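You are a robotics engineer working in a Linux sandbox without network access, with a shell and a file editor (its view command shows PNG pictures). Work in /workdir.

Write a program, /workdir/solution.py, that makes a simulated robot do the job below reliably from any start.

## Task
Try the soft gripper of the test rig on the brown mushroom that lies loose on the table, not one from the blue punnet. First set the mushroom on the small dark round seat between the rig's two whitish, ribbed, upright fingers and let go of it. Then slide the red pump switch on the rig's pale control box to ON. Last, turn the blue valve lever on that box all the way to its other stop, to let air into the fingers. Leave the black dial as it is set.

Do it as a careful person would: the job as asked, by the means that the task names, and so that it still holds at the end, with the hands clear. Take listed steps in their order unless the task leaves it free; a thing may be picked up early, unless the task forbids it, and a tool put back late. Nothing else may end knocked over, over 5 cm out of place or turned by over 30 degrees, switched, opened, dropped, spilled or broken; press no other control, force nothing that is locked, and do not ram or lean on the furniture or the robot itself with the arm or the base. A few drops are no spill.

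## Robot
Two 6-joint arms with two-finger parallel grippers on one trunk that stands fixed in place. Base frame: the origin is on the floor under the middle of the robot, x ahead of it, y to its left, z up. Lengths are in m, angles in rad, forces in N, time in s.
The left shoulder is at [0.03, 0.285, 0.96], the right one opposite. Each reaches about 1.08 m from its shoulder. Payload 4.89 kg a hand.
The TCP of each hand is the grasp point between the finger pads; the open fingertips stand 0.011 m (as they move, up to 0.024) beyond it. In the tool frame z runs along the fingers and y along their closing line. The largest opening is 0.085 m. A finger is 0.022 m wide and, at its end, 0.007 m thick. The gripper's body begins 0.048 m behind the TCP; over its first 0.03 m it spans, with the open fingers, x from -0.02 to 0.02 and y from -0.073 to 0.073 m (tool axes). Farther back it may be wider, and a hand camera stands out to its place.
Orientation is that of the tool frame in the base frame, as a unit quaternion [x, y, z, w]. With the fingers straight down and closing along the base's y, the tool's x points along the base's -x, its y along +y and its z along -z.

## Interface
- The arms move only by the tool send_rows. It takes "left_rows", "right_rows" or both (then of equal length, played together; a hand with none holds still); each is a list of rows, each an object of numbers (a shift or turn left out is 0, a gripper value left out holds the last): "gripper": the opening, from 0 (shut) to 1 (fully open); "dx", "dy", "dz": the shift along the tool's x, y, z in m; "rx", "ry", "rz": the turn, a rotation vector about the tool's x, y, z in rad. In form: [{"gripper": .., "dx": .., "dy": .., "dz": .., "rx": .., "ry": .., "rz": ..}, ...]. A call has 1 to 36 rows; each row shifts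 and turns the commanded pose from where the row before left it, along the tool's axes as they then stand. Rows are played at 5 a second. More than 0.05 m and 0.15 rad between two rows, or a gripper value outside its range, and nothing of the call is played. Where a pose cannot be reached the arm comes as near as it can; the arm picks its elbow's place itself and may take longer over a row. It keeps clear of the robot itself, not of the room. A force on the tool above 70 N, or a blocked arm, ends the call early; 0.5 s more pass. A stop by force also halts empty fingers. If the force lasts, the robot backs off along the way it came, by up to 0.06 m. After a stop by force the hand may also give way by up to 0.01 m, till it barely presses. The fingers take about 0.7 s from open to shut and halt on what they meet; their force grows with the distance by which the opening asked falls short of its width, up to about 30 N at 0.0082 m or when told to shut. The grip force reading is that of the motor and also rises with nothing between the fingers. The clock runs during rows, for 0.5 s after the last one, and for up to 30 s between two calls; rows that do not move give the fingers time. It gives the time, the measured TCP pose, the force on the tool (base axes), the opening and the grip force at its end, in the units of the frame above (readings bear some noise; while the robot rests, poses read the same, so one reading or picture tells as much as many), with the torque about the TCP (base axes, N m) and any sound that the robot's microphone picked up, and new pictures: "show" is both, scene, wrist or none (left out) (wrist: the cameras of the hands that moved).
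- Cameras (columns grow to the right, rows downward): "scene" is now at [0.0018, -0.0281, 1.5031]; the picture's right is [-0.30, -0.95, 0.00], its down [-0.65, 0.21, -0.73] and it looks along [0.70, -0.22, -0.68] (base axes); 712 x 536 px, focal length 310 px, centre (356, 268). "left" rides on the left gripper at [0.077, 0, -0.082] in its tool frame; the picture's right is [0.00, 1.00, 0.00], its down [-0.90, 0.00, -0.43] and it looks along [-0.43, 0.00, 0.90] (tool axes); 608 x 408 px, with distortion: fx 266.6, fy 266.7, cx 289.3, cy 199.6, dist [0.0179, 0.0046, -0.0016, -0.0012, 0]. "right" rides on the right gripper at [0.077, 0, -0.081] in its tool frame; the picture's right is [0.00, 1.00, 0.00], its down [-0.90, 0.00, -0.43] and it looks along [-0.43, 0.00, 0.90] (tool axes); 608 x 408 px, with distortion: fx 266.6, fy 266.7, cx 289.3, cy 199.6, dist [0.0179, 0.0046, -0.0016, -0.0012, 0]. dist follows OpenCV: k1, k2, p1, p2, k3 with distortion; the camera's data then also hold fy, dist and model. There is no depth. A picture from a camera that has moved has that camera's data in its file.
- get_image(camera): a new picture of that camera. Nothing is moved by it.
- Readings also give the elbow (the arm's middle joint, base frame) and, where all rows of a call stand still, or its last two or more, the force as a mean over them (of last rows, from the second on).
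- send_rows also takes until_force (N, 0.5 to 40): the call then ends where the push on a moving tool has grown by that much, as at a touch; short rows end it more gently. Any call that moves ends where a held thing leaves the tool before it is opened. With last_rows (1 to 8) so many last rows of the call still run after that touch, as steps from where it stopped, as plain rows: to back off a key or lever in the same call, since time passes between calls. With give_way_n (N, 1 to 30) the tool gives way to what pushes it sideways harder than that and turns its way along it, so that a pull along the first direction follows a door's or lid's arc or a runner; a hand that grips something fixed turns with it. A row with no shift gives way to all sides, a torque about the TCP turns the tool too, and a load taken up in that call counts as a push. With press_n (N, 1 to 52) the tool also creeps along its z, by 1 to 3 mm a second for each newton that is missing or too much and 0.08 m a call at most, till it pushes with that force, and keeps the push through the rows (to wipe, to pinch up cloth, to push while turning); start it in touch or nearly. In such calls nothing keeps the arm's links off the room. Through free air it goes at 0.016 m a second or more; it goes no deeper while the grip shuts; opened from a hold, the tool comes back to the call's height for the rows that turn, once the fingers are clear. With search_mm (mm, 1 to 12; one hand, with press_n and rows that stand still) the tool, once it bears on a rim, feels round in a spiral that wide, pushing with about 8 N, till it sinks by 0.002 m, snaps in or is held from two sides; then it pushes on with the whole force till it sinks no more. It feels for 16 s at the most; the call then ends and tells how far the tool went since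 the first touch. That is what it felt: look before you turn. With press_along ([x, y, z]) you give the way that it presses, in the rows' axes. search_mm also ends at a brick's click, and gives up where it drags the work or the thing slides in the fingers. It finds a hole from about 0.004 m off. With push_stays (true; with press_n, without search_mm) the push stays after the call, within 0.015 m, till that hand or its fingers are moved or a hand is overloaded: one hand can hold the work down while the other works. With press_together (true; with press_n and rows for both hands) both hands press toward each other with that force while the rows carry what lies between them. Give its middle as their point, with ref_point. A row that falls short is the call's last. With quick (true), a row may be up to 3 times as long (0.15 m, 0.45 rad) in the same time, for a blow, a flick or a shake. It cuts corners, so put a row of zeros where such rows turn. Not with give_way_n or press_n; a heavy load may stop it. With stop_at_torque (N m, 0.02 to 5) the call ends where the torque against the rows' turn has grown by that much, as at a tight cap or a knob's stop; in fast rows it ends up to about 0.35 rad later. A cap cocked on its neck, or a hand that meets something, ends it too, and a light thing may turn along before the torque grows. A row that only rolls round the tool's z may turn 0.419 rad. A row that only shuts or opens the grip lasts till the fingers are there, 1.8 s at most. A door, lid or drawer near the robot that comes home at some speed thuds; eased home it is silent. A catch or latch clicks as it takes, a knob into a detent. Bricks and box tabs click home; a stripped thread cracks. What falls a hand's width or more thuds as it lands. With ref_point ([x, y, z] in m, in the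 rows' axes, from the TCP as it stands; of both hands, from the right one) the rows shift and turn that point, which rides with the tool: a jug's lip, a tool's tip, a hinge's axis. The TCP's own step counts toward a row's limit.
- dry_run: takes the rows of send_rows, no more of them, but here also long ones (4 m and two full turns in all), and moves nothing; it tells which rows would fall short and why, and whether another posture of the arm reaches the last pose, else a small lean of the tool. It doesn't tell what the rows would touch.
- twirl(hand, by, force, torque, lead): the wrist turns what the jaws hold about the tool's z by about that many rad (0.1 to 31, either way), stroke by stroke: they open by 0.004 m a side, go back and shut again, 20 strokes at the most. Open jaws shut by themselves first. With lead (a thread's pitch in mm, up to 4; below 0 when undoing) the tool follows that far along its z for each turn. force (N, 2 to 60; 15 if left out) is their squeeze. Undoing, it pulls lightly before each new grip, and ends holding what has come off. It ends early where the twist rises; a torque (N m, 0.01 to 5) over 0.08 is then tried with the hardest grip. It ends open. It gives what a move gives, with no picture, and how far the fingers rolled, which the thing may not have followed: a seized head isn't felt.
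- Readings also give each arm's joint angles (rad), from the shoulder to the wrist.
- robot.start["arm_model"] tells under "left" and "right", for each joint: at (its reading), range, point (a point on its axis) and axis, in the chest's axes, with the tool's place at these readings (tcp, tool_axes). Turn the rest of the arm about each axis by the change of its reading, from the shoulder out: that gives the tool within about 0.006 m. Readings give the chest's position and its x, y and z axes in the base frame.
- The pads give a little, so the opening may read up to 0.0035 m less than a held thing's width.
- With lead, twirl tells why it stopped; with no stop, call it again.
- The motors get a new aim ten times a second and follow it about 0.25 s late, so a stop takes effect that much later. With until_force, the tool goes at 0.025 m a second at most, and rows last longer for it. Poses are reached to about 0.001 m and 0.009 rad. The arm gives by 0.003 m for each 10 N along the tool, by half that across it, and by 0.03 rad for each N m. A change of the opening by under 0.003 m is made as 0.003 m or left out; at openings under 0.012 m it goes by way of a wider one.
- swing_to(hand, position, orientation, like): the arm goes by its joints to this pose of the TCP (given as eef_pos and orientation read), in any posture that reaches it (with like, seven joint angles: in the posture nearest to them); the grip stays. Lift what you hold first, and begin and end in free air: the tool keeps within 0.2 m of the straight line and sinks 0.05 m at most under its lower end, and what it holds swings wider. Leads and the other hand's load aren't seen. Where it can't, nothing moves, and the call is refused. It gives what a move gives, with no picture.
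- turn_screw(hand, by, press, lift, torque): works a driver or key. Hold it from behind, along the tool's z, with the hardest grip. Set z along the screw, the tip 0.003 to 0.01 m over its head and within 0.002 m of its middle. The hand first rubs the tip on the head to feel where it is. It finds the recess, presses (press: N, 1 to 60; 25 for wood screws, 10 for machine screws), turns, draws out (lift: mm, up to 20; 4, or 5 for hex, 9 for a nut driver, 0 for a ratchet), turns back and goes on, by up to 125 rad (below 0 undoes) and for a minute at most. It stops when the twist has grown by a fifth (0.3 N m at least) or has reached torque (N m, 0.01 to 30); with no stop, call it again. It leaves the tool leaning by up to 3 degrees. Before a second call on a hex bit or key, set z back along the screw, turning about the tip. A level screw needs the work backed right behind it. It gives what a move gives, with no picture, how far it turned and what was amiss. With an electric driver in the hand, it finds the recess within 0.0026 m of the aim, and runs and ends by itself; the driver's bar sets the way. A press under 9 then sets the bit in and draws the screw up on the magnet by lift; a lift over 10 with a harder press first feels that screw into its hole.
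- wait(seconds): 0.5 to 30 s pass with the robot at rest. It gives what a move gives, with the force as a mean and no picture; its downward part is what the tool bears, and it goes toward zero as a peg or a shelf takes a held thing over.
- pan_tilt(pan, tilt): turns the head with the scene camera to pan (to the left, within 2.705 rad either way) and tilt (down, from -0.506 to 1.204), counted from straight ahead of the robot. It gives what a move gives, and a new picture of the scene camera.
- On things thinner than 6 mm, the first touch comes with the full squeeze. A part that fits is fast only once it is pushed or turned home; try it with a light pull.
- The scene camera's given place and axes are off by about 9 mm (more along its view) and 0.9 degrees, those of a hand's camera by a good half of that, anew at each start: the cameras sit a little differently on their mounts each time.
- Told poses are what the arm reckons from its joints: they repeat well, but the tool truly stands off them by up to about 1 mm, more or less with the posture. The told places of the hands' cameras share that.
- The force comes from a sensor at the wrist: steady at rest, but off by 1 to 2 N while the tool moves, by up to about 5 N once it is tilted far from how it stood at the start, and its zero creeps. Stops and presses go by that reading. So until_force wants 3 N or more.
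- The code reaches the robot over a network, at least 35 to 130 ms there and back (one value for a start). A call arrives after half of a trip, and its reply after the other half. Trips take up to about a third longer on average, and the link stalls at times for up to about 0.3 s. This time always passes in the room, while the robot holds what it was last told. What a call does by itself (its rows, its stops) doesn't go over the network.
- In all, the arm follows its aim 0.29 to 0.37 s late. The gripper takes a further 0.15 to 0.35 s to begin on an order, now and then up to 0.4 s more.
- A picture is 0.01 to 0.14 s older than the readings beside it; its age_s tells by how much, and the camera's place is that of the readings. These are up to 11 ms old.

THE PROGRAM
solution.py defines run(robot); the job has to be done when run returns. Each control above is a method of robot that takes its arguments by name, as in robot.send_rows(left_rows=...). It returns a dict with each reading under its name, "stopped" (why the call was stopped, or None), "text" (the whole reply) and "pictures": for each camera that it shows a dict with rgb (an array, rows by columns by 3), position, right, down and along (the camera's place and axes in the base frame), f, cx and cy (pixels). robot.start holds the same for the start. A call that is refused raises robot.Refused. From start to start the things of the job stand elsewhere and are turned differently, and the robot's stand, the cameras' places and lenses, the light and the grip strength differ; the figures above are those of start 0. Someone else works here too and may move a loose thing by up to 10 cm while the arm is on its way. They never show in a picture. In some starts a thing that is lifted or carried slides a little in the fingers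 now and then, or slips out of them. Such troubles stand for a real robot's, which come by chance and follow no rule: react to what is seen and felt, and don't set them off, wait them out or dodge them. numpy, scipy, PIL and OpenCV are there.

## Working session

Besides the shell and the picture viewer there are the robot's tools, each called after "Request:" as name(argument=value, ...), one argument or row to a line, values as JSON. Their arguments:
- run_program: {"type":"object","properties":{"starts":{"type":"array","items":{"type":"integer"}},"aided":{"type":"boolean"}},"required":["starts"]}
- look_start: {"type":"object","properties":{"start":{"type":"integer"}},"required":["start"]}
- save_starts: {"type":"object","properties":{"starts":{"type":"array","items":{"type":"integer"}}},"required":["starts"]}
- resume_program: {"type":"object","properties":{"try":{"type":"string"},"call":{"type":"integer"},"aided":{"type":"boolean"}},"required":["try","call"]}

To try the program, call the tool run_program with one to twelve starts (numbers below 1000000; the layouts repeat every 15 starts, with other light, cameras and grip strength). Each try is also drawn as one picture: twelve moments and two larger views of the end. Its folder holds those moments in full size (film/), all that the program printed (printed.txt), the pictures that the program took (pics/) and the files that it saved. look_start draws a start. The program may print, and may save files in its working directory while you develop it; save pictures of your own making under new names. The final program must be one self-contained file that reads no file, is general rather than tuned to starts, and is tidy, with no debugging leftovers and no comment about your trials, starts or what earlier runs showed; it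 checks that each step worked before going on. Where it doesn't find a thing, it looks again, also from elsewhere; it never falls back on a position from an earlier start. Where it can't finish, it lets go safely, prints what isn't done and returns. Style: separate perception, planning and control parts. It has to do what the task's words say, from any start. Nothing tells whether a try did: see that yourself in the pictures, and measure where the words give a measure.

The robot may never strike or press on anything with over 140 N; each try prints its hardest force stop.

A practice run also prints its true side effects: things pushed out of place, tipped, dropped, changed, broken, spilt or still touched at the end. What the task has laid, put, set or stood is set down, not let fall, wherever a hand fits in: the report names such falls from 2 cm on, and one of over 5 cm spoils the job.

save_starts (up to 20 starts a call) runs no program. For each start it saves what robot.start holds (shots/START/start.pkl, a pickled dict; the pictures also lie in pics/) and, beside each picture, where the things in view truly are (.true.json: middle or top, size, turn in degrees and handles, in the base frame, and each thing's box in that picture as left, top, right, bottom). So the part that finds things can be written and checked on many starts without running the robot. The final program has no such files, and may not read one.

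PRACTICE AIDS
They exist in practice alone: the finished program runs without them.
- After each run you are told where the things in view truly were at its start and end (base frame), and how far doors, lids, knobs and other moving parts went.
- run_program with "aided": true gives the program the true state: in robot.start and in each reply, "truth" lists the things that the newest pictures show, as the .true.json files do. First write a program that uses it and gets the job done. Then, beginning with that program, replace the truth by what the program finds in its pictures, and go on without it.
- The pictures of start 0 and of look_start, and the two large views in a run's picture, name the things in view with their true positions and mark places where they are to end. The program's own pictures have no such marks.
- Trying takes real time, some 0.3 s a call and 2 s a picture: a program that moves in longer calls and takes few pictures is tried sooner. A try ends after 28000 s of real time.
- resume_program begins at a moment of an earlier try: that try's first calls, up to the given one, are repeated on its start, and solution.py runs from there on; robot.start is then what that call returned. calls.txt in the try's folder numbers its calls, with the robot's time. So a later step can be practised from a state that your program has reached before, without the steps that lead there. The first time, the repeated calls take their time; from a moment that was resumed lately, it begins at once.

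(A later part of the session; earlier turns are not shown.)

View /workdir/pics/a.png

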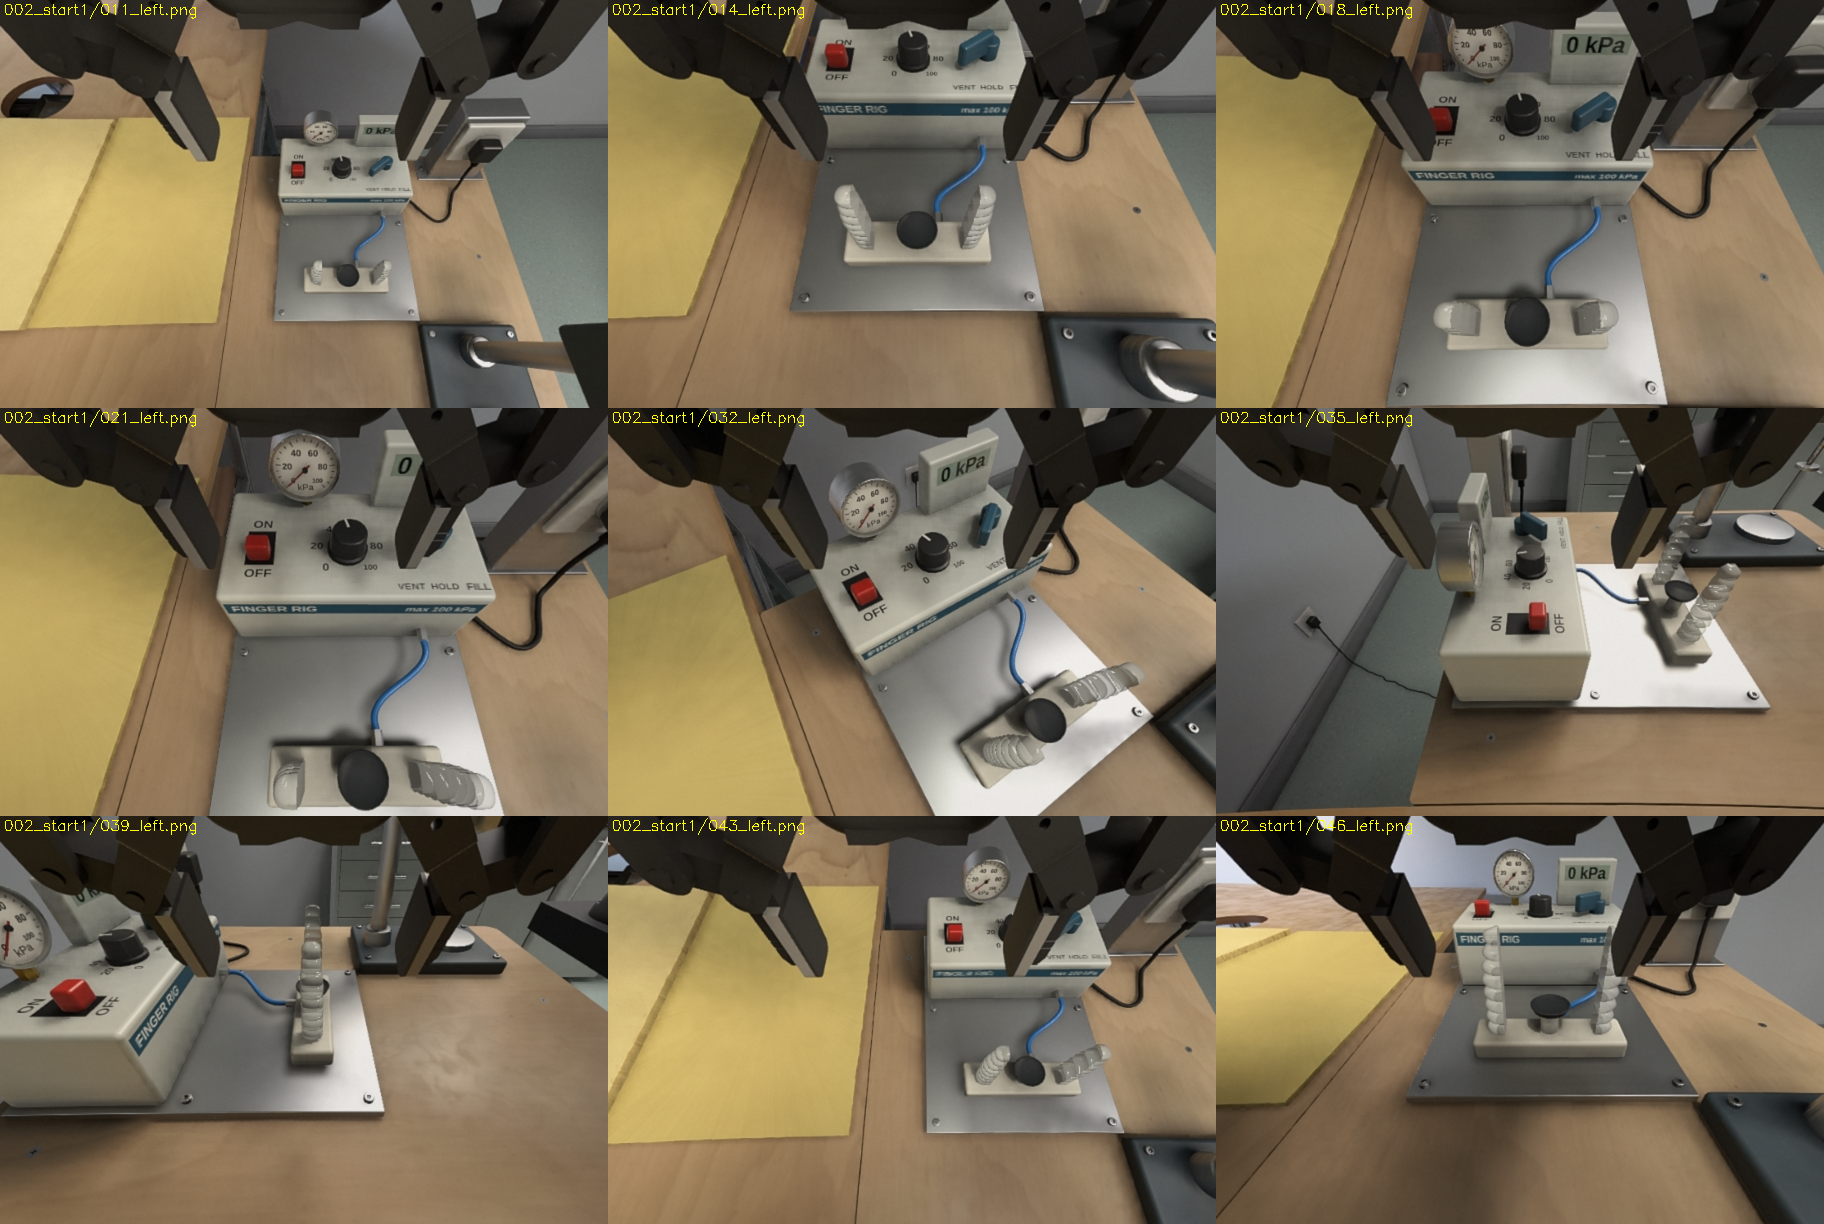

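View /workdir/pics/b.png

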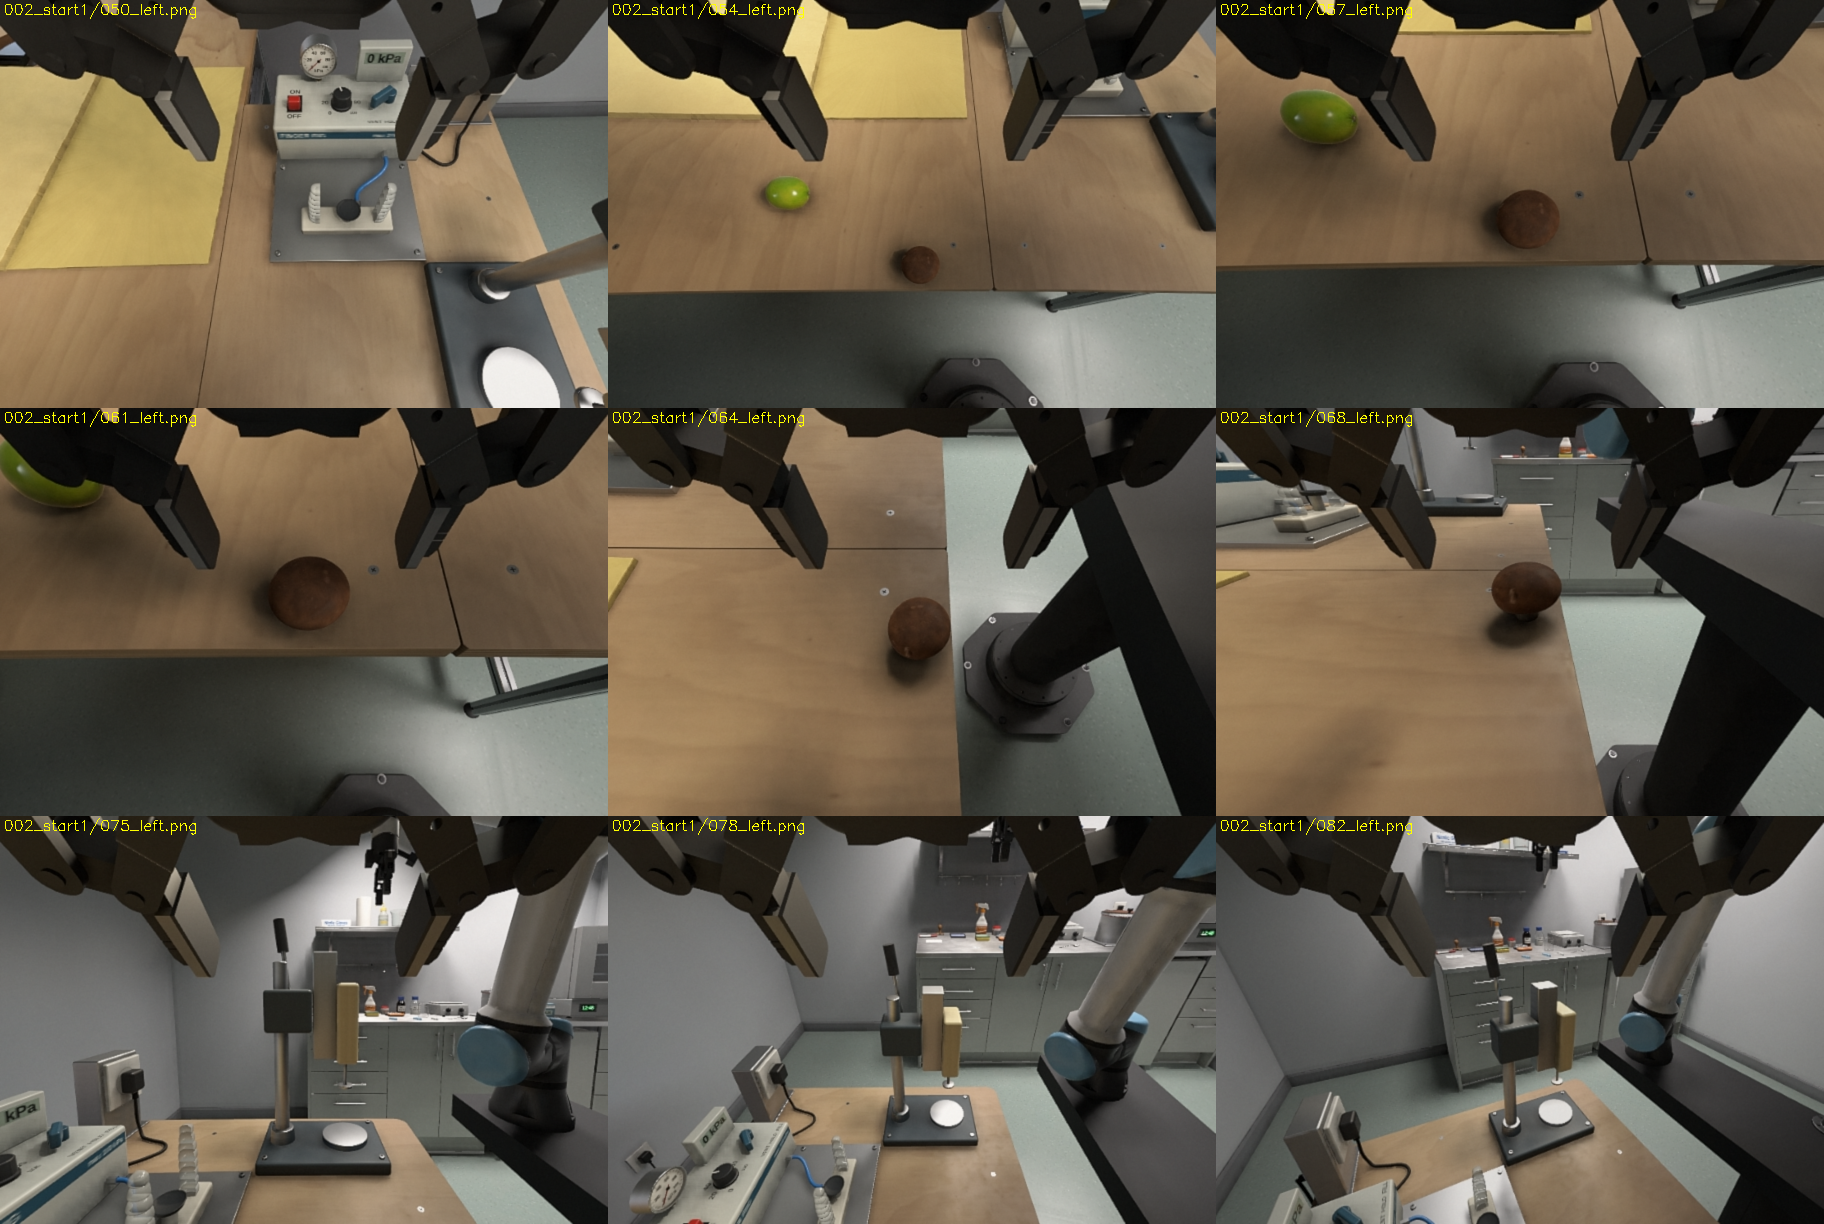

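```bash
cd /workdir; cat > dev/util.py <<'EOF'
import json,cv2,numpy as np
from scipy.spatial.transform import Rotation as Rot
def load(f):
    d=json.load(open(f.replace('.png','.json')))
    for k in ('position','right','down','along','dist'):
        if k in d: d[k]=np.array(d[k],float)
    d['rgb']=cv2.imread(f)[:,:,::-1].copy(); return d
def proj(d,P,e=np.zeros(6)):
    R=np.c_[d['right'],d['down'],d['along']]
    pos=d['position']+R@e[:3]; R=R@Rot.from_rotvec(e[3:]).as_matrix()
    c=(np.atleast_2d(P)-pos)@R
    K=np.array([[d['f'],0,d['cx']],[0,d.get('fy',d['f']),d['cy']],[0,0,1]])
    return cv2.projectPoints(c,np.zeros(3),np.zeros(3),K,d.get('dist',np.zeros(5)))[0][:,0]
EOF
cat > dev/ba0.py <<'EOF'
import sys; sys.path.insert(0,'dev')
from util import *
from scipy.optimize import least_squares
A=['011','014','018','021','032','035','039','043','046'];B=['050','054','057','061','064','068','075','078','082']
def px(L,x,y): return L[int(y//408)*3+int(x//608)],np.array([607-x%608,407-y%408])
O={
'seat':[(A,347.5,275),(A,917,230),(A,1527,321),(A,363,780),(A,1045,720),(A,1681,592),(A,1029.5,1071),(A,1550,1005),(B,348,210)],
'sFL':[(A,283,312),(A,804,297),(A,1402,388),(A,1753,695),(A,369,1098),(A,935,1122),(A,1425,1083),(B,277,254)],
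'sFR':[(A,411,313),(A,1030,295),(A,1651,386),(A,1138,711),(A,348,972),(A,1113,1121),(A,1679,1082),(B,417,253)],
'sBL':[(A,286,223),(A,832,160),(A,1434,218),(A,245,651),(A,883,687),(A,1595,695),(A,187,1099),(A,933,1008),(B,286,167)],
'sBR':[(A,399,222),(A,1623,218),(A,452,650),(A,1031,598),(A,1082,1008),(B,400,166)],
'plFL':[(A,274,320),(A,790,310),(A,1769,707),(A,384,1112),(A,926,1132),(A,1407,1097),(B,269,261)],
'plFR':[(A,420,320),(A,1044,309),(A,1124,1131),(A,1697,1095),(B,425,259)],
'boxFL':[(A,1402,166),(A,216,600),(A,1590,654),(A,123,1040),(A,927,964),(A,1453,929),(A,278,196)],
'boxFR':[(A,495,599),(A,1111,963),(A,412,195),(A,1571,518),(B,124,1128),(B,790,1124)],
'boxBL':[(A,238,494),(A,1441,654),(A,928,897),(A,281,139),(A,1422,72),(B,278,75)],
'dispTL':[(A,383,431),(A,924,451),(A,1559,858),(B,361,41),(A,359,116),(B,682,1136)],
'dispTR':[(A,995,430),(A,1616,858),(B,412,40),(B,722,1107),(B,42,1092)],
'dispBL':[(A,373,505),(A,1551,84),(A,923,515),(B,358,81)],
'gauge':[(A,305,470),(A,869,508),(A,986,882),(A,1514,874),(A,1482,48),(B,319,61)],
'dialtop':[(A,348,537),(A,1522,108),(A,912,45),(A,933,548),(A,1529,552),(A,121,937),(B,342,96)],
'redtop':[(A,257,544),(A,835,52),(A,862,590),(A,1538,611),(A,70,988),(A,955,930),(B,294,101)],
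'tipL':[(A,846,188),(A,1730,566),(A,311,944),(A,1001,1049),(A,1491,927),(B,315,185),(B,141,1173)],
'tipR':[(A,987,188),(A,1139,670),(A,313,907),(A,1105,1049),(B,392,185),(B,186,1127)],
'barFL':[(A,844,256),(A,1447,347),(A,965,1089),(A,1474,1046),(A,333,1048),(A,1711,655)],
'barFR':[(A,991,256),(A,1608,346),(A,1081,1089),(A,1627,1044)],
'barBL':[(A,1449,299),(A,271,746),(A,292,1048),(A,1676,655),(A,959,742)],
'tbaseBL':[(A,420,324),(A,1044,315),(B,427,264),(A,1700,1095),(B,256,1163),(B,884,1137),(B,1496,1157)],
'tbaseFL':[(B,391,1163),(B,978,1137),(B,1593,1131),(A,506,963)],
'tbaseBR':[(A,519,325),(B,519,263),(B,268,1121),(B,889,1096),(B,1489,1115)],
'levertop':[(B,279,919),(B,889,944),(B,1488,945)],
'slidetop':[(B,326,952),(B,933,988),(B,1544,985)],
'coltop':[(B,280,962),(B,892,998),(B,1506,999)],
'gaugeTF':[(B,358,985),(B,961,1013),(B,1575,1009)],
'gaugeBF':[(B,357,1063),(B,958,1076),(B,1571,1064)],
'headTB':[(B,263,991),(B,881,1022),(B,1496,1027)],
'headBB':[(B,265,1033),(B,883,1056),(B,1497,1063)],
'postTFL':[(B,103,1063),(B,754,1075),(B,1312,1132),(A,459,114)],
'postTBL':[(B,73,1063),(B,732,1075),(B,1284,1140),(A,457,99)],
'postTFR':[(B,137,1049),(B,772,1046),(B,1337,1093),(A,529,116)],
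'plug':[(B,133,1080),(B,779,1072),(B,1350,1125),(A,487,150)],
'mush':[(B,920,264),(B,1529,219),(B,309.5,593),(B,919,628),(B,1526,588)],
'tableFR':[(B,408,1119),(B,995,1087),(B,1600,1080),(B,1541,505)],
'seamF':[(B,994,289),(B,1647,259),(B,461,648),(B,946,549)],
'wallsock':[(A,1305,622),(B,640,1157),(A,912,475)],
}
S=np.array([0.705,-0.1,0])
pics={n:load(f'runs/002_start1/pics/{n}_left.png') for n in A+B}
names=list(O); obs=[(i,*px(*o)) for i,n in enumerate(names) for o in O[n]]
def res(x):
    P=x[6:].reshape(-1,3)
    r=[proj(pics[n],P[i],x[:6])[0]-p for i,n,p in obs]
    return np.r_[np.ravel(r),x[:3]/0.005,x[3:6]/0.009,(P[0]-[0.705,-0.1,0.853])/0.0007]
def tri(i):
    M=np.zeros((3,3));b=np.zeros(3)
    for j,n,p in obs:
        if j==i:
            d=pics[n]; r=d['along']+d['right']*(p[0]-d['cx'])/d['f']+d['down']*(p[1]-d['cy'])/d['f']; r/=np.linalg.norm(r)
            Q=np.eye(3)-np.outer(r,r); M+=Q;b+=Q@d['position']
    return np.linalg.solve(M,b)
s=least_squares(res,np.r_[np.zeros(6),np.ravel([tri(i) for i in range(len(names))])],loss='soft_l1')
print(s.x[:6].round(5).tolist())
r=s.fun[:2*len(obs)].reshape(-1,2)
for i,n in enumerate(names): print(n,(s.x[6+3*i:9+3*i]-S).round(4),np.abs(r[[k for k,o in enumerate(obs) if o[0]==i]]).max().round(1))
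EOF
python3 dev/ba0.py
```

```text
[-0.00458, -0.00205, -0.01173, -0.01084, -0.0046, 0.00581]
seat [-1.200e-03  1.000e-04  8.531e-01] 1.8
sFL [-0.0485  0.1035  0.8085] 1.6
sFR [-0.0487 -0.103   0.809 ] 1.4
sBL [0.1052 0.1029 0.8072] 3.0
sBR [ 0.1056 -0.1055  0.8064] 4.1
plFL [-0.0593  0.1147  0.8054] 1.0
plFR [-0.0594 -0.1141  0.8061] 1.0
boxFL [0.121  0.1084 0.8829] 2.9
boxFR [ 0.1188 -0.1058  0.8869] 3.1
boxBL [0.2361 0.1088 0.8871] 3.3
dispTL [ 0.2332 -0.0224  0.9453] 5.4
dispTR [ 0.2247 -0.0982  0.9454] 3.4
dispBL [ 0.2348 -0.026   0.8747] 1.6
gauge [0.215  0.0396 0.9267] 1.8
dialtop [0.1666 0.0052 0.9053] 2.7
redtop [0.1614 0.0782 0.9016] 1.9
tipL [9.000e-04 4.460e-02 9.187e-01] 3.6
tipR [-3.000e-04 -4.490e-02  9.188e-01] 3.9
barFL [-0.0183  0.0669  0.8239] 5.5
barFR [-0.017  -0.0679  0.8232] 2.3
barBL [0.0191 0.0679 0.8279] 3.3
tbaseBL [-0.0663 -0.1104  0.8151] 11.2
tbaseFL [-0.2745 -0.1155  0.8171] 4.7
tbaseBR [-0.0668 -0.2409  0.822 ] 9.3
levertop [-0.0919 -0.2364  1.2121] 1.0
slidetop [-0.1751 -0.1814  1.1454] 1.3
coltop [-0.1    -0.1764  1.1291] 0.2
gaugeTF [-0.2285 -0.1688  1.0923] 4.4
gaugeBF [-0.2269 -0.154   0.9652] 3.8
headTB [-0.0759 -0.1689  1.0827] 1.9
headBB [-0.0748 -0.1639  1.0122] 1.7
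postTFL [ 0.2146 -0.1729  0.9622] 10.1
postTBL [ 0.2484 -0.1738  0.9621] 2.7
postTFR [ 0.2032 -0.2635  0.9672] 2.6
plug [ 0.1888 -0.2296  0.9133] 1.2
mush [-0.3279  0.2853  0.8205] 1.3
tableFR [-0.3593 -0.2875  0.8021] 17.6
seamF [-0.3548  0.189   0.7971] 0.6
wallsock [ 1.042  -0.4646  0.2804] 1.5
```

```bash
cd /workdir; cat > dev/t1.py <<'EOF'
import sys; sys.path.insert(0,'dev')
from util import *
import pickle
out=[]
for s,h in [(1,'left'),(1,'right'),(2,'left'),(3,'left'),(4,'right'),(8,'left')]:
    st=pickle.load(open(f'shots/{s}/start.pkl','rb'))
    d=st['pictures'][h]; p=np.array(st[h+'_eef_pos']); R=Rot.from_quat(st[h+'_orientation']).as_matrix()
    print(s,h,((d['position']-p)@R).round(4),(d['along']@R).round(3),d['f'],d['fy'],d['cx'],d['cy'],d['dist'],d['rgb'].shape)
    P=np.array([[x,y*sg,z] for x in (-.011,.011) for y in (0.0427,0.0497) for z in (0.0112,-0.0263) for sg in (1,-1)])@R.T+p
    im=(255*(d['rgb'][:,:,::-1]/255.)**0.6).astype(np.uint8)
    k=2.2
    im=cv2.resize(im,None,fx=k,fy=k,interpolation=cv2.INTER_CUBIC)
    for q in proj(d,P): cv2.circle(im,tuple(((q+.5)*k).astype(int)),2,(0,0,255),-1)
    if (s,h)==(1,'left'):
        for q in proj(d,P,np.array([-0.00458, -0.00205, -0.01173, -0.01084, -0.0046, 0.00581])): cv2.circle(im,tuple(((q+.5)*k).astype(int)),2,(0,255,0),-1)
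    out.append(im[int(220*k):,int(110*k):int(500*k)])
cv2.imwrite('pics/a.png',np.vstack([np.hstack(out[i:i+2]) for i in (0,2,4)]))
EOF
python3 dev/t1.py
```

```text
1 left [ 0.0763  0.     -0.0816] [-0.429  0.     0.903] 266.6 266.7 289.3 199.6 [ 0.0179  0.0046 -0.0016 -0.0012  0.    ] (408, 608, 3)
1 right [ 0.0764 -0.0006 -0.0816] [-0.429  0.001  0.903] 266.6 266.7 289.3 199.6 [ 0.0179  0.0046 -0.0016 -0.0012  0.    ] (408, 608, 3)
2 left [ 0.0768  0.0001 -0.0811] [-0.43   0.002  0.903] 266.6 266.7 289.3 199.6 [ 0.0179  0.0046 -0.0016 -0.0012  0.    ] (408, 608, 3)
3 left [ 0.0762  0.0001 -0.0812] [-0.432  0.001  0.902] 266.6 266.7 289.3 199.6 [ 0.0179  0.0046 -0.0016 -0.0012  0.    ] (408, 608, 3)
4 right [ 0.0765 -0.0003 -0.0811] [-0.43   0.     0.903] 266.6 266.7 289.3 199.6 [ 0.0179  0.0046 -0.0016 -0.0012  0.    ] (408, 608, 3)
8 left [ 0.0767  0.0005 -0.0813] [-0.431  0.     0.902] 266.6 266.7 289.3 199.6 [ 0.0179  0.0046 -0.0016 -0.0012  0.    ] (408, 608, 3)
```

View /workdir/pics/a.png

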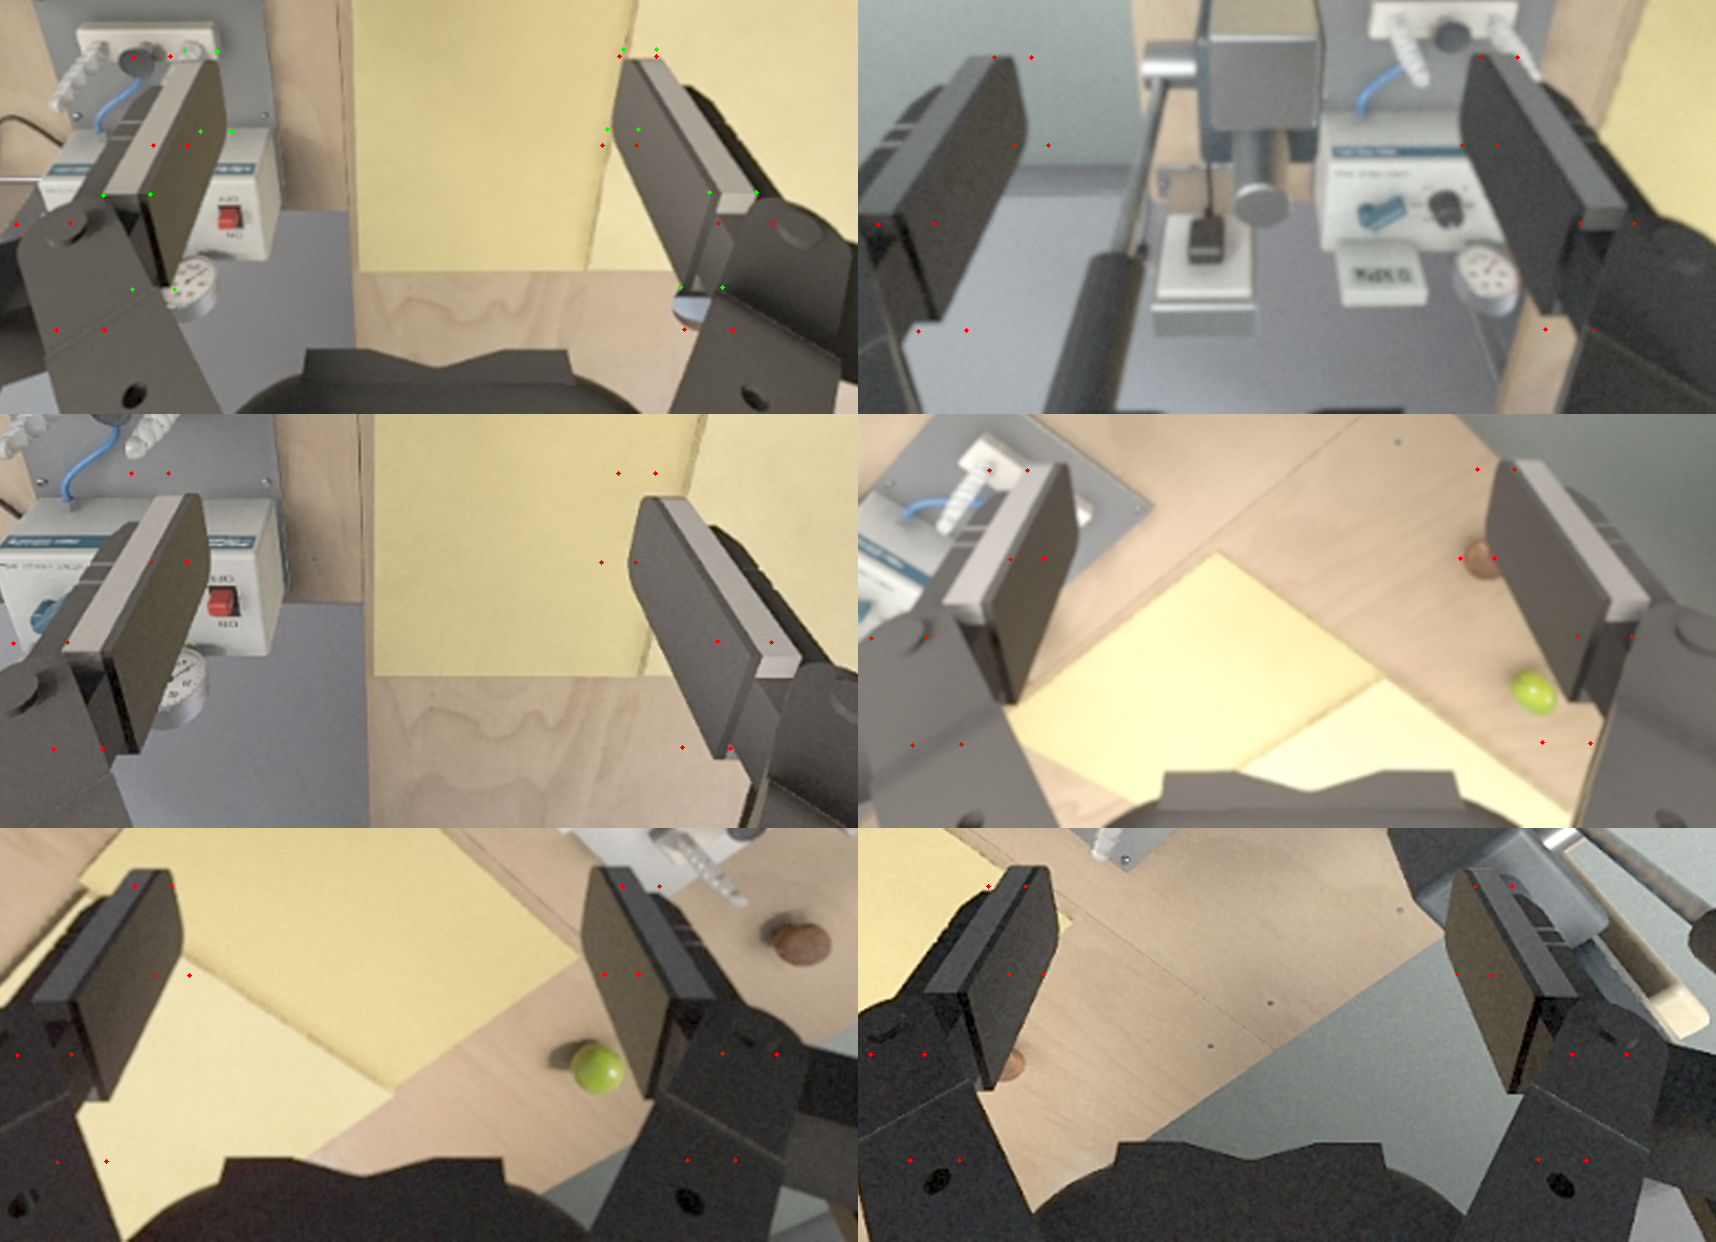

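```bash
cd /workdir; cat > dev/p0_head.py <<'EOF'
"""Try the soft-finger rig on the loose mushroom: seat it, switch the pump on, open the valve.

Parts: shapes (what the things look like), perception (pictures -> places),
planning (places -> paths), control (paths -> robot calls) and the job itself.

The rig frame has its origin on the table under the seat, x towards the control
box, y to the left and z up. Lengths are in m, angles in rad, forces in N.
"""
import itertools
from dataclasses import dataclass, field

import cv2
import numpy as np
from scipy import ndimage
from scipy.optimize import least_squares
from scipy.spatial.transform import Rotation


class Failure(Exception):
    """A step could not be done."""


# ======================================================================
# Shapes
# ======================================================================

UP = np.array([0.0, 0.0, 1.0])
BENCH_HEIGHT = 0.80

SEAT_TOP, SEAT_RADIUS = 0.053, 0.016
PANEL_TOP = 0.088
SWITCH_OFF, SWITCH_TRAVEL = np.array([0.162, 0.078]), 0.016
SWITCH_HALF, SWITCH_TOP = np.array([0.006, 0.007]), 0.104
DIAL, DIAL_RADIUS, DIAL_TOP = np.array([0.168, 0.005]), 0.016, 0.108
VALVE_PIVOT, VALVE_TOP = np.array([0.178, -0.070]), 0.112
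VALVE_VENT, VALVE_FILL = np.radians(130.0), np.radians(230.0)
LEVER_LENGTH, LEVER_HALF_WIDTH = 0.034, 0.005

CAP_RADIUS, CAP_HALF_HEIGHT, CAP_CENTRE = 0.0243, 0.014, 0.024

# Boxes (x0, x1, y0, y1, z0, z1) round what is bolted to the bench, in the rig frame.
FIXTURES = {
    "table": (-3.0, 3.0, -3.0, 3.0, -0.2, 0.0),
    "wall": (1.03, 1.5, -3.0, 3.0, 0.0, 2.0),
    "plate": (-0.060, 0.245, -0.115, 0.115, 0.0, 0.009),
    "bar": (-0.020, 0.020, -0.069, 0.069, 0.0, 0.028),
    "seat": (-0.016, 0.016, -0.016, 0.016, 0.0, SEAT_TOP),
    "left finger": (-0.011, 0.011, 0.038, 0.056, 0.0, 0.121),
    "right finger": (-0.011, 0.011, -0.056, -0.038, 0.0, 0.121),
    "hose": (0.020, 0.120, -0.085, -0.010, 0.0, 0.035),
    "box": (0.118, 0.238, -0.110, 0.110, 0.0, PANEL_TOP),
    "switch": (0.155, 0.185, 0.070, 0.086, 0.0, SWITCH_TOP),
    "dial": (0.152, 0.184, -0.011, 0.021, 0.0, DIAL_TOP),
    "valve": (0.143, 0.190, -0.100, -0.040, 0.0, VALVE_TOP),
    "gauge": (0.211, 0.238, 0.011, 0.069, 0.0, 0.157),
    "display": (0.218, 0.238, -0.101, -0.021, 0.0, 0.148),
    "socket": (0.165, 0.265, -0.285, -0.165, 0.0, 0.175),
    "cord": (0.070, 0.200, -0.250, -0.110, 0.0, 0.090),
    "tester foot": (-0.280, -0.062, -0.252, -0.108, 0.0, 0.035),
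    "tester": (-0.235, -0.070, -0.225, -0.138, 0.0, 0.350),
    "tester lever": (-0.135, -0.072, -0.255, -0.210, 0.22, 0.418),
}


def unit(v):
    return v / np.linalg.norm(v, axis=-1, keepdims=True)


def level(angle):
    """Horizontal unit vector(s) at this heading."""
    angle = np.asarray(angle, float)
    return np.stack([np.cos(angle), np.sin(angle), np.zeros_like(angle)], axis=-1)


def turned(rotvec):
    return Rotation.from_rotvec(rotvec).as_matrix()


def wrapped(angle):
    return (angle + np.pi) % (2 * np.pi) - np.pi


@dataclass
class Frame:
    """A rigid frame: its origin and its axes (columns) in the parent frame."""
    origin: np.ndarray
    axes: np.ndarray

    @classmethod
    def upright(cls, origin, heading):
        return cls(np.array(origin, float), turned(UP * heading))

    @property
    def heading(self):
        return float(np.arctan2(self.axes[1, 0], self.axes[0, 0]))

    def out(self, points):
        return np.asarray(points, float) @ self.axes.T + self.origin

    def into(self, points):
        return (np.asarray(points, float) - self.origin) @ self.axes


FULL_OPENING = 0.085
PAD_HALF_WIDTH, PAD_THICKNESS, PAD_LENGTH = 0.011, 0.0075, 0.0375
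HAND_CAMERA = np.array([0.077, 0.0, -0.082])


def tip_reach(opening):
    """How far the fingertips stand beyond the TCP; they swing forward as they shut."""
    return np.sqrt(0.0575 ** 2 - (opening / 2 - 0.0057) ** 2) - 0.0328

EOF
cat > dev/p2_plan.py <<'EOF'

# ======================================================================
# Planning
# ======================================================================
# A pose is the vector (x, y, z, spin, pitch, roll) of the TCP: fingers down, leant
# by pitch (away from the hand camera) and roll, then turned by spin about the vertical.

FINGERS_DOWN = np.diag([-1.0, 1.0, -1.0])
POSE_WEIGHTS = np.array([1.0, 1.0, 1.0, 0.12, 0.25, 0.25])


def pose_axes(poses):
    poses = np.asarray(poses, float)
    lean = np.stack([poses[..., 5], -poses[..., 4], np.zeros_like(poses[..., 4])], axis=-1)
    return turned(poses[..., 3:4] * UP) @ turned(lean) @ FINGERS_DOWN


def shifted(pose, shift):
    return pose + np.r_[shift, 0.0, 0.0, 0.0]


def subdivided(corners, step):
    """Poses along a polyline, at most `step` apart."""
    poses = [corners[0]]
    for a, b in zip(corners[:-1], corners[1:]):
        count = int(np.linalg.norm((b - a) * POSE_WEIGHTS) / step) + 2
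        poses.extend(np.linspace(a, b, count)[1:])
    return np.array(poses)


def hand_balls(opening):
    """Balls (x, y, z, radius) that cover the gripper and its camera, in the tool frame."""
    tip, half = tip_reach(opening), opening / 2
    balls = [(0, 0, -0.100, 0.042), (0, 0, -0.135, 0.044), (0.045, 0, -0.110, 0.025),
             (0.082, 0.012, -0.095, 0.028), (0.082, -0.012, -0.095, 0.028)]
    for side in (-1, 1):
        for x in (-0.007, 0.0, 0.007):
            balls += [(x, side * (half + 0.0037), tip - back, 0.0045) for back in (0.004, 0.011)]
        for x in (-0.005, 0.005):
            balls += [(x, side * (half + 0.006), tip - back, 0.008) for back in (0.020, 0.031)]
        for x in (-0.008, 0.008):
            balls += [(x, side * (half + 0.009), tip - 0.046, 0.013),
                      (x, side * (half / 2 + 0.012), tip / 2 - 0.061, 0.014)]
        balls += [(0, side * (half + 0.024), tip - 0.052, 0.012),
                  (0, side * (half * 0.8 + 0.030), tip - 0.072, 0.013),
                  (0, side * (half * 0.6 + 0.034), tip - 0.095, 0.015)]
    return np.array(balls)


class Arm:
    """Closed-form kinematics of one arm, in its elbow-up posture."""

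    UPPER_ARM, FOREARM, WRIST, FLANGE_TO_TCP = 0.425, 0.392, 0.100, 0.242
    SHOULDER_OFFSET, ELBOW_OFFSET, WRIST_OFFSET = 0.138, 0.007, 0.134
    LIMITS = np.array([[-1.6, 1.6], [-1.0, 1.7], [0.28, 2.70], [-0.9, 3.3], [0.45, 2.69], [-2.95, 2.95]])

    def __init__(self, name, start):
        self.name = name
        self.side = 1.0 if name == "left" else -1.0
        self.base = np.array(start["chest position"]) + start["arm_model"][name]["point"][0]
        self.park = np.array([0.40, self.side * 0.52, 1.33, 0.0, 0.0, 0.0])

    def bearing(self, point):
        return float(np.arctan2(point[1] - self.base[1], point[0] - self.base[0]))

    def solve(self, poses):
        """For each pose: the joint angles, whether they exist, and the links as capsules."""
        axes = pose_axes(poses)
        tool_x, tool_z = axes[:, :, 0], axes[:, :, 2]
        centre = poses[:, :3] - self.FLANGE_TO_TCP * tool_z
        away = centre - self.base
        radius = np.hypot(away[:, 0], away[:, 1])
        pan = np.arctan2(away[:, 1], away[:, 0]) + self.side * np.arcsin(self.WRIST_OFFSET / np.maximum(radius, 0.14))
        ahead, across = level(pan), level(pan + np.pi / 2)
        inward = -self.side * across
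        wrist_axis = unit(np.cross(tool_z, across) + 1e-9)
        wrist = centre - self.WRIST * wrist_axis
        out, high = np.sum((wrist - self.base) * ahead, axis=1), wrist[:, 2] - self.base[2]
        bend = (out ** 2 + high ** 2 - self.UPPER_ARM ** 2 - self.FOREARM ** 2) / (2 * self.UPPER_ARM * self.FOREARM)
        bend = np.arccos(np.clip(bend, -1, 1))
        lift = np.arctan2(out, high) - np.arctan2(self.FOREARM * np.sin(bend),
                                                  self.UPPER_ARM + self.FOREARM * np.cos(bend))
        nod = lift + bend + np.arctan2(wrist_axis[:, 2], np.sum(wrist_axis * ahead, axis=1))
        sway = np.arccos(np.clip(np.sum(tool_z * inward, axis=1), -1, 1))
        twist = np.arctan2(np.sum(tool_x * np.cross(tool_z, wrist_axis), axis=1), -np.sum(tool_x * wrist_axis, axis=1))
        twist = poses[:, 3] - pan + wrapped(twist - poses[:, 3] + pan)
        joints = np.stack([-self.side * pan, lift, bend, nod, sway, self.side * twist], axis=1)
        exists = np.all((joints > self.LIMITS[:, 0]) & (joints < self.LIMITS[:, 1]), axis=1) & (radius > 0.21)
        elbow = self.base + self.UPPER_ARM * (np.sin(lift)[:, None] * ahead + np.cos(lift)[:, None] * UP)
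        forearm_end = wrist - (self.WRIST_OFFSET - self.ELBOW_OFFSET) * inward
        links = [(self.base + self.SHOULDER_OFFSET * inward, elbow + self.SHOULDER_OFFSET * inward, 0.056, 11),
                 (elbow, elbow + 0.15 * inward, 0.066, 4),
                 (elbow + self.ELBOW_OFFSET * inward, forearm_end, 0.046, 12),
                 (forearm_end - 0.02 * inward, wrist, 0.046, 5),
                 (wrist - 0.025 * wrist_axis, centre, 0.046, 4),
                 (centre - 0.025 * tool_z, centre + 0.08 * tool_z, 0.046, 4)]
        return joints, exists, links

    @staticmethod
    def link_balls(links):
        centres = np.concatenate([np.linspace(a, b, count, axis=1) for a, b, _, count in links], axis=1)
        return centres, np.concatenate([np.full(count, radius) for _, _, radius, count in links])

    def pose_of(self, tool, joints):
        """The pose vector of a measured tool frame."""
        tool_z = tool.axes[:, 2]
        hinge = np.cross(-UP, tool_z)
        lean = hinge * np.arctan2(np.linalg.norm(hinge), -tool_z[2]) / max(np.linalg.norm(hinge), 1e-9)
        spin = Frame(tool.origin, turned(-lean) @ tool.axes @ FINGERS_DOWN).heading
        rough = self.side * (joints[6] - joints[0])
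        spin = rough + wrapped(spin - rough)
        lean = turned(-spin * UP) @ lean
        return np.r_[tool.origin, spin, -lean[1], lean[0]]


class Space:
    """The room in which one arm may move with a given opening and load."""

    LINK_MARGIN = 0.012

    def __init__(self, arm, rig, balls, opening, load=None, ignore=()):
        self.arm, self.rig = arm, rig
        self.balls = np.reshape(balls, (-1, 4))
        self.hand = hand_balls(opening) if load is None else np.vstack([hand_balls(opening), load])
        boxes = np.array([box for name, box in FIXTURES.items() if name not in ignore]).reshape(-1, 3, 2)
        self.middles, self.halves = boxes.mean(axis=2), (boxes[:, :, 1] - boxes[:, :, 0]) / 2

    def clearance(self, poses):
        """The smallest gap between robot and room at each pose; -1 where it is out of reach."""
        poses = np.atleast_2d(poses)
        _, exists, links = self.arm.solve(poses)
        centres, radii = self.arm.link_balls(links)
        hand = poses[:, None, :3] + self.hand[:, :3] @ pose_axes(poses).transpose(0, 2, 1)
        centres = np.concatenate([centres, hand], axis=1)[exists]
        radii = np.r_[radii + self.LINK_MARGIN, self.hand[:, 3]]
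        local = self.rig.into(centres)
        gaps = np.full(centres.shape[:2], np.inf)
        for middle, half in zip(self.middles, self.halves):
            gaps = np.minimum(gaps, np.linalg.norm(np.maximum(np.abs(local - middle) - half, 0), axis=2))
        for ball in self.balls:
            gaps = np.minimum(gaps, np.linalg.norm(centres - ball[:3], axis=2) - ball[3])
        result = np.full(len(poses), -1.0)
        result[exists] = (gaps - radii).min(axis=1)
        return result

    def least_clearance(self, corners):
        return self.clearance(subdivided(corners, 0.008)).min()

    def route(self, start, goal, margin=0.025, keep_lean=False):
        """Corners of a free path (two random trees, then shortened), or None.

        The margin shrinks near either end to what that end itself has.
        """
        ends = np.array([start, goal])
        end_gaps = np.maximum(self.clearance(ends), -0.02) - 0.002

        def free(a, b):
            poses = subdivided([a, b], 0.012)
            distance = np.linalg.norm((poses[:, None] - ends) * POSE_WEIGHTS, axis=2)
            needed = np.minimum(margin, (end_gaps + 0.15 * np.maximum(distance - 0.02, 0)).min(axis=1))
            return np.all((self.clearance(poses) >= needed) | (distance[:, 0] < 0.004))

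        if free(start, goal):
            return [start, goal]
        rng = np.random.default_rng(0)
        spread = np.array([0.15, 0.15, 0.10, 0.5, 0.0, 0.0] if keep_lean else [0.15, 0.15, 0.2, 0.5, 0.3, 0.3])
        trees = [[start]], [[goal]]
        for attempt in range(500):
            noise = rng.normal(size=6) * spread * min(0.15 + attempt / 50, 1.5)
            noise[2] = abs(noise[2])
            sample = start + rng.random() * (goal - start) + noise
            if self.clearance(sample)[0] < min(margin, end_gaps.min()):
                continue
            joined = []
            for tree in trees:
                branch = min(tree, key=lambda b: np.linalg.norm((b[-1] - sample) * POSE_WEIGHTS))
                if free(branch[-1], sample):
                    tree.append(branch + [sample])
                    joined.append(branch)
            if len(joined) == 2:
                return self.shortened(joined[0] + [sample] + joined[1][::-1], free)
        return None

    @staticmethod
    def shortened(corners, free):
        path, at = [corners[0]], 0
        while at < len(corners) - 1:
            at = next(k for k in range(len(corners) - 1, at, -1) if k == at + 1 or free(corners[at], corners[k]))
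            path.append(corners[at])
        return path

EOF
cat > dev/t2.py <<'EOF'
exec(open('dev/p0_head.py').read()+open('dev/p2_plan.py').read())
import pickle,time
st=pickle.load(open('shots/0/start.pkl','rb'))
for h in ('left','right'):
    a=Arm(h,st); f=Frame(np.array(st[h+'_eef_pos']),Rotation.from_quat(st[h+'_orientation']).as_matrix())
    p=a.pose_of(f,st[h+'_joint angles']); print(p.round(3),a.solve(p[None])[0].round(3),st[h+'_joint angles'])
a=Arm('left',st)
for p,q in [([0.875,0.02,0.993,-1.57,0.3,0],[0.232, 1.117, 0.0, 0.272, 1.464, 1.286, -1.326]),([0.625,-0.08,0.933,0,0.5,0],[0.637, 0.583, 0.0, 1.546, 2.539, 1.855, 0.578]),([0.377,0.236,0.869,-1.57,0.6,0],[-0.279, -0.159, 0.0, 2.569, 2.22, 1.004, -1.909]),([0.55,0.05,1.1,-1.57,1,0.0],[0.066, 0.103, 0.0, 1.892, 2.093, 0.576, -1.452])]:
    p=np.array(p); print(a.solve(p[None])[0].round(3),q, a.pose_of(Frame(p[:3],pose_axes(p)),q).round(3))
a=Arm('right',st); print(a.solve(np.array([[0.35,-0.65,1.36,0,0,0]]))[0].round(3),[-1.042, -0.18, 0.0, 1.14, 0.958, 1.567, -1.044])
EOF
python3 dev/t2.py
```

```text
[ 0.531  0.179  1.187 -0.002 -0.     0.   ] [[0.217 0.053 1.403 1.456 1.571 0.215]] [0.218, 0.054, 0.0, 1.401, 1.456, 1.571, 0.216]
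[ 0.511 -0.384  1.231  0.    -0.     0.   ] [[-0.221 -0.116  1.453  1.337  1.571 -0.221]] [-0.222, -0.117, 0.0, 1.454, 1.337, 1.571, -0.222]
[[ 0.23   1.127  0.252  1.45   1.279 -1.329]] [0.232, 1.117, 0.0, 0.272, 1.464, 1.286, -1.326] [ 0.875  0.02   0.993 -1.57   0.3   -0.   ]
[[0.638 0.587 1.546 2.546 1.861 0.577]] [0.637, 0.583, 0.0, 1.546, 2.539, 1.855, 0.578] [ 0.625 -0.08   0.933  0.     0.5   -0.   ]
[[-0.283 -0.162  2.574  2.223  0.998 -1.908]] [-0.279, -0.159, 0.0, 2.569, 2.22, 1.004, -1.909] [ 0.377  0.236  0.869 -1.57   0.6    0.   ]
[[ 0.066  0.102  1.895  2.101  0.574 -1.448]] [0.066, 0.103, 0.0, 1.892, 2.093, 0.576, -1.452] [ 0.55  0.05  1.1  -1.57  1.   -0.  ]
[[-1.041 -0.181  1.144  0.963  1.571 -1.041]] [-1.042, -0.18, 0.0, 1.14, 0.958, 1.567, -1.044]
```

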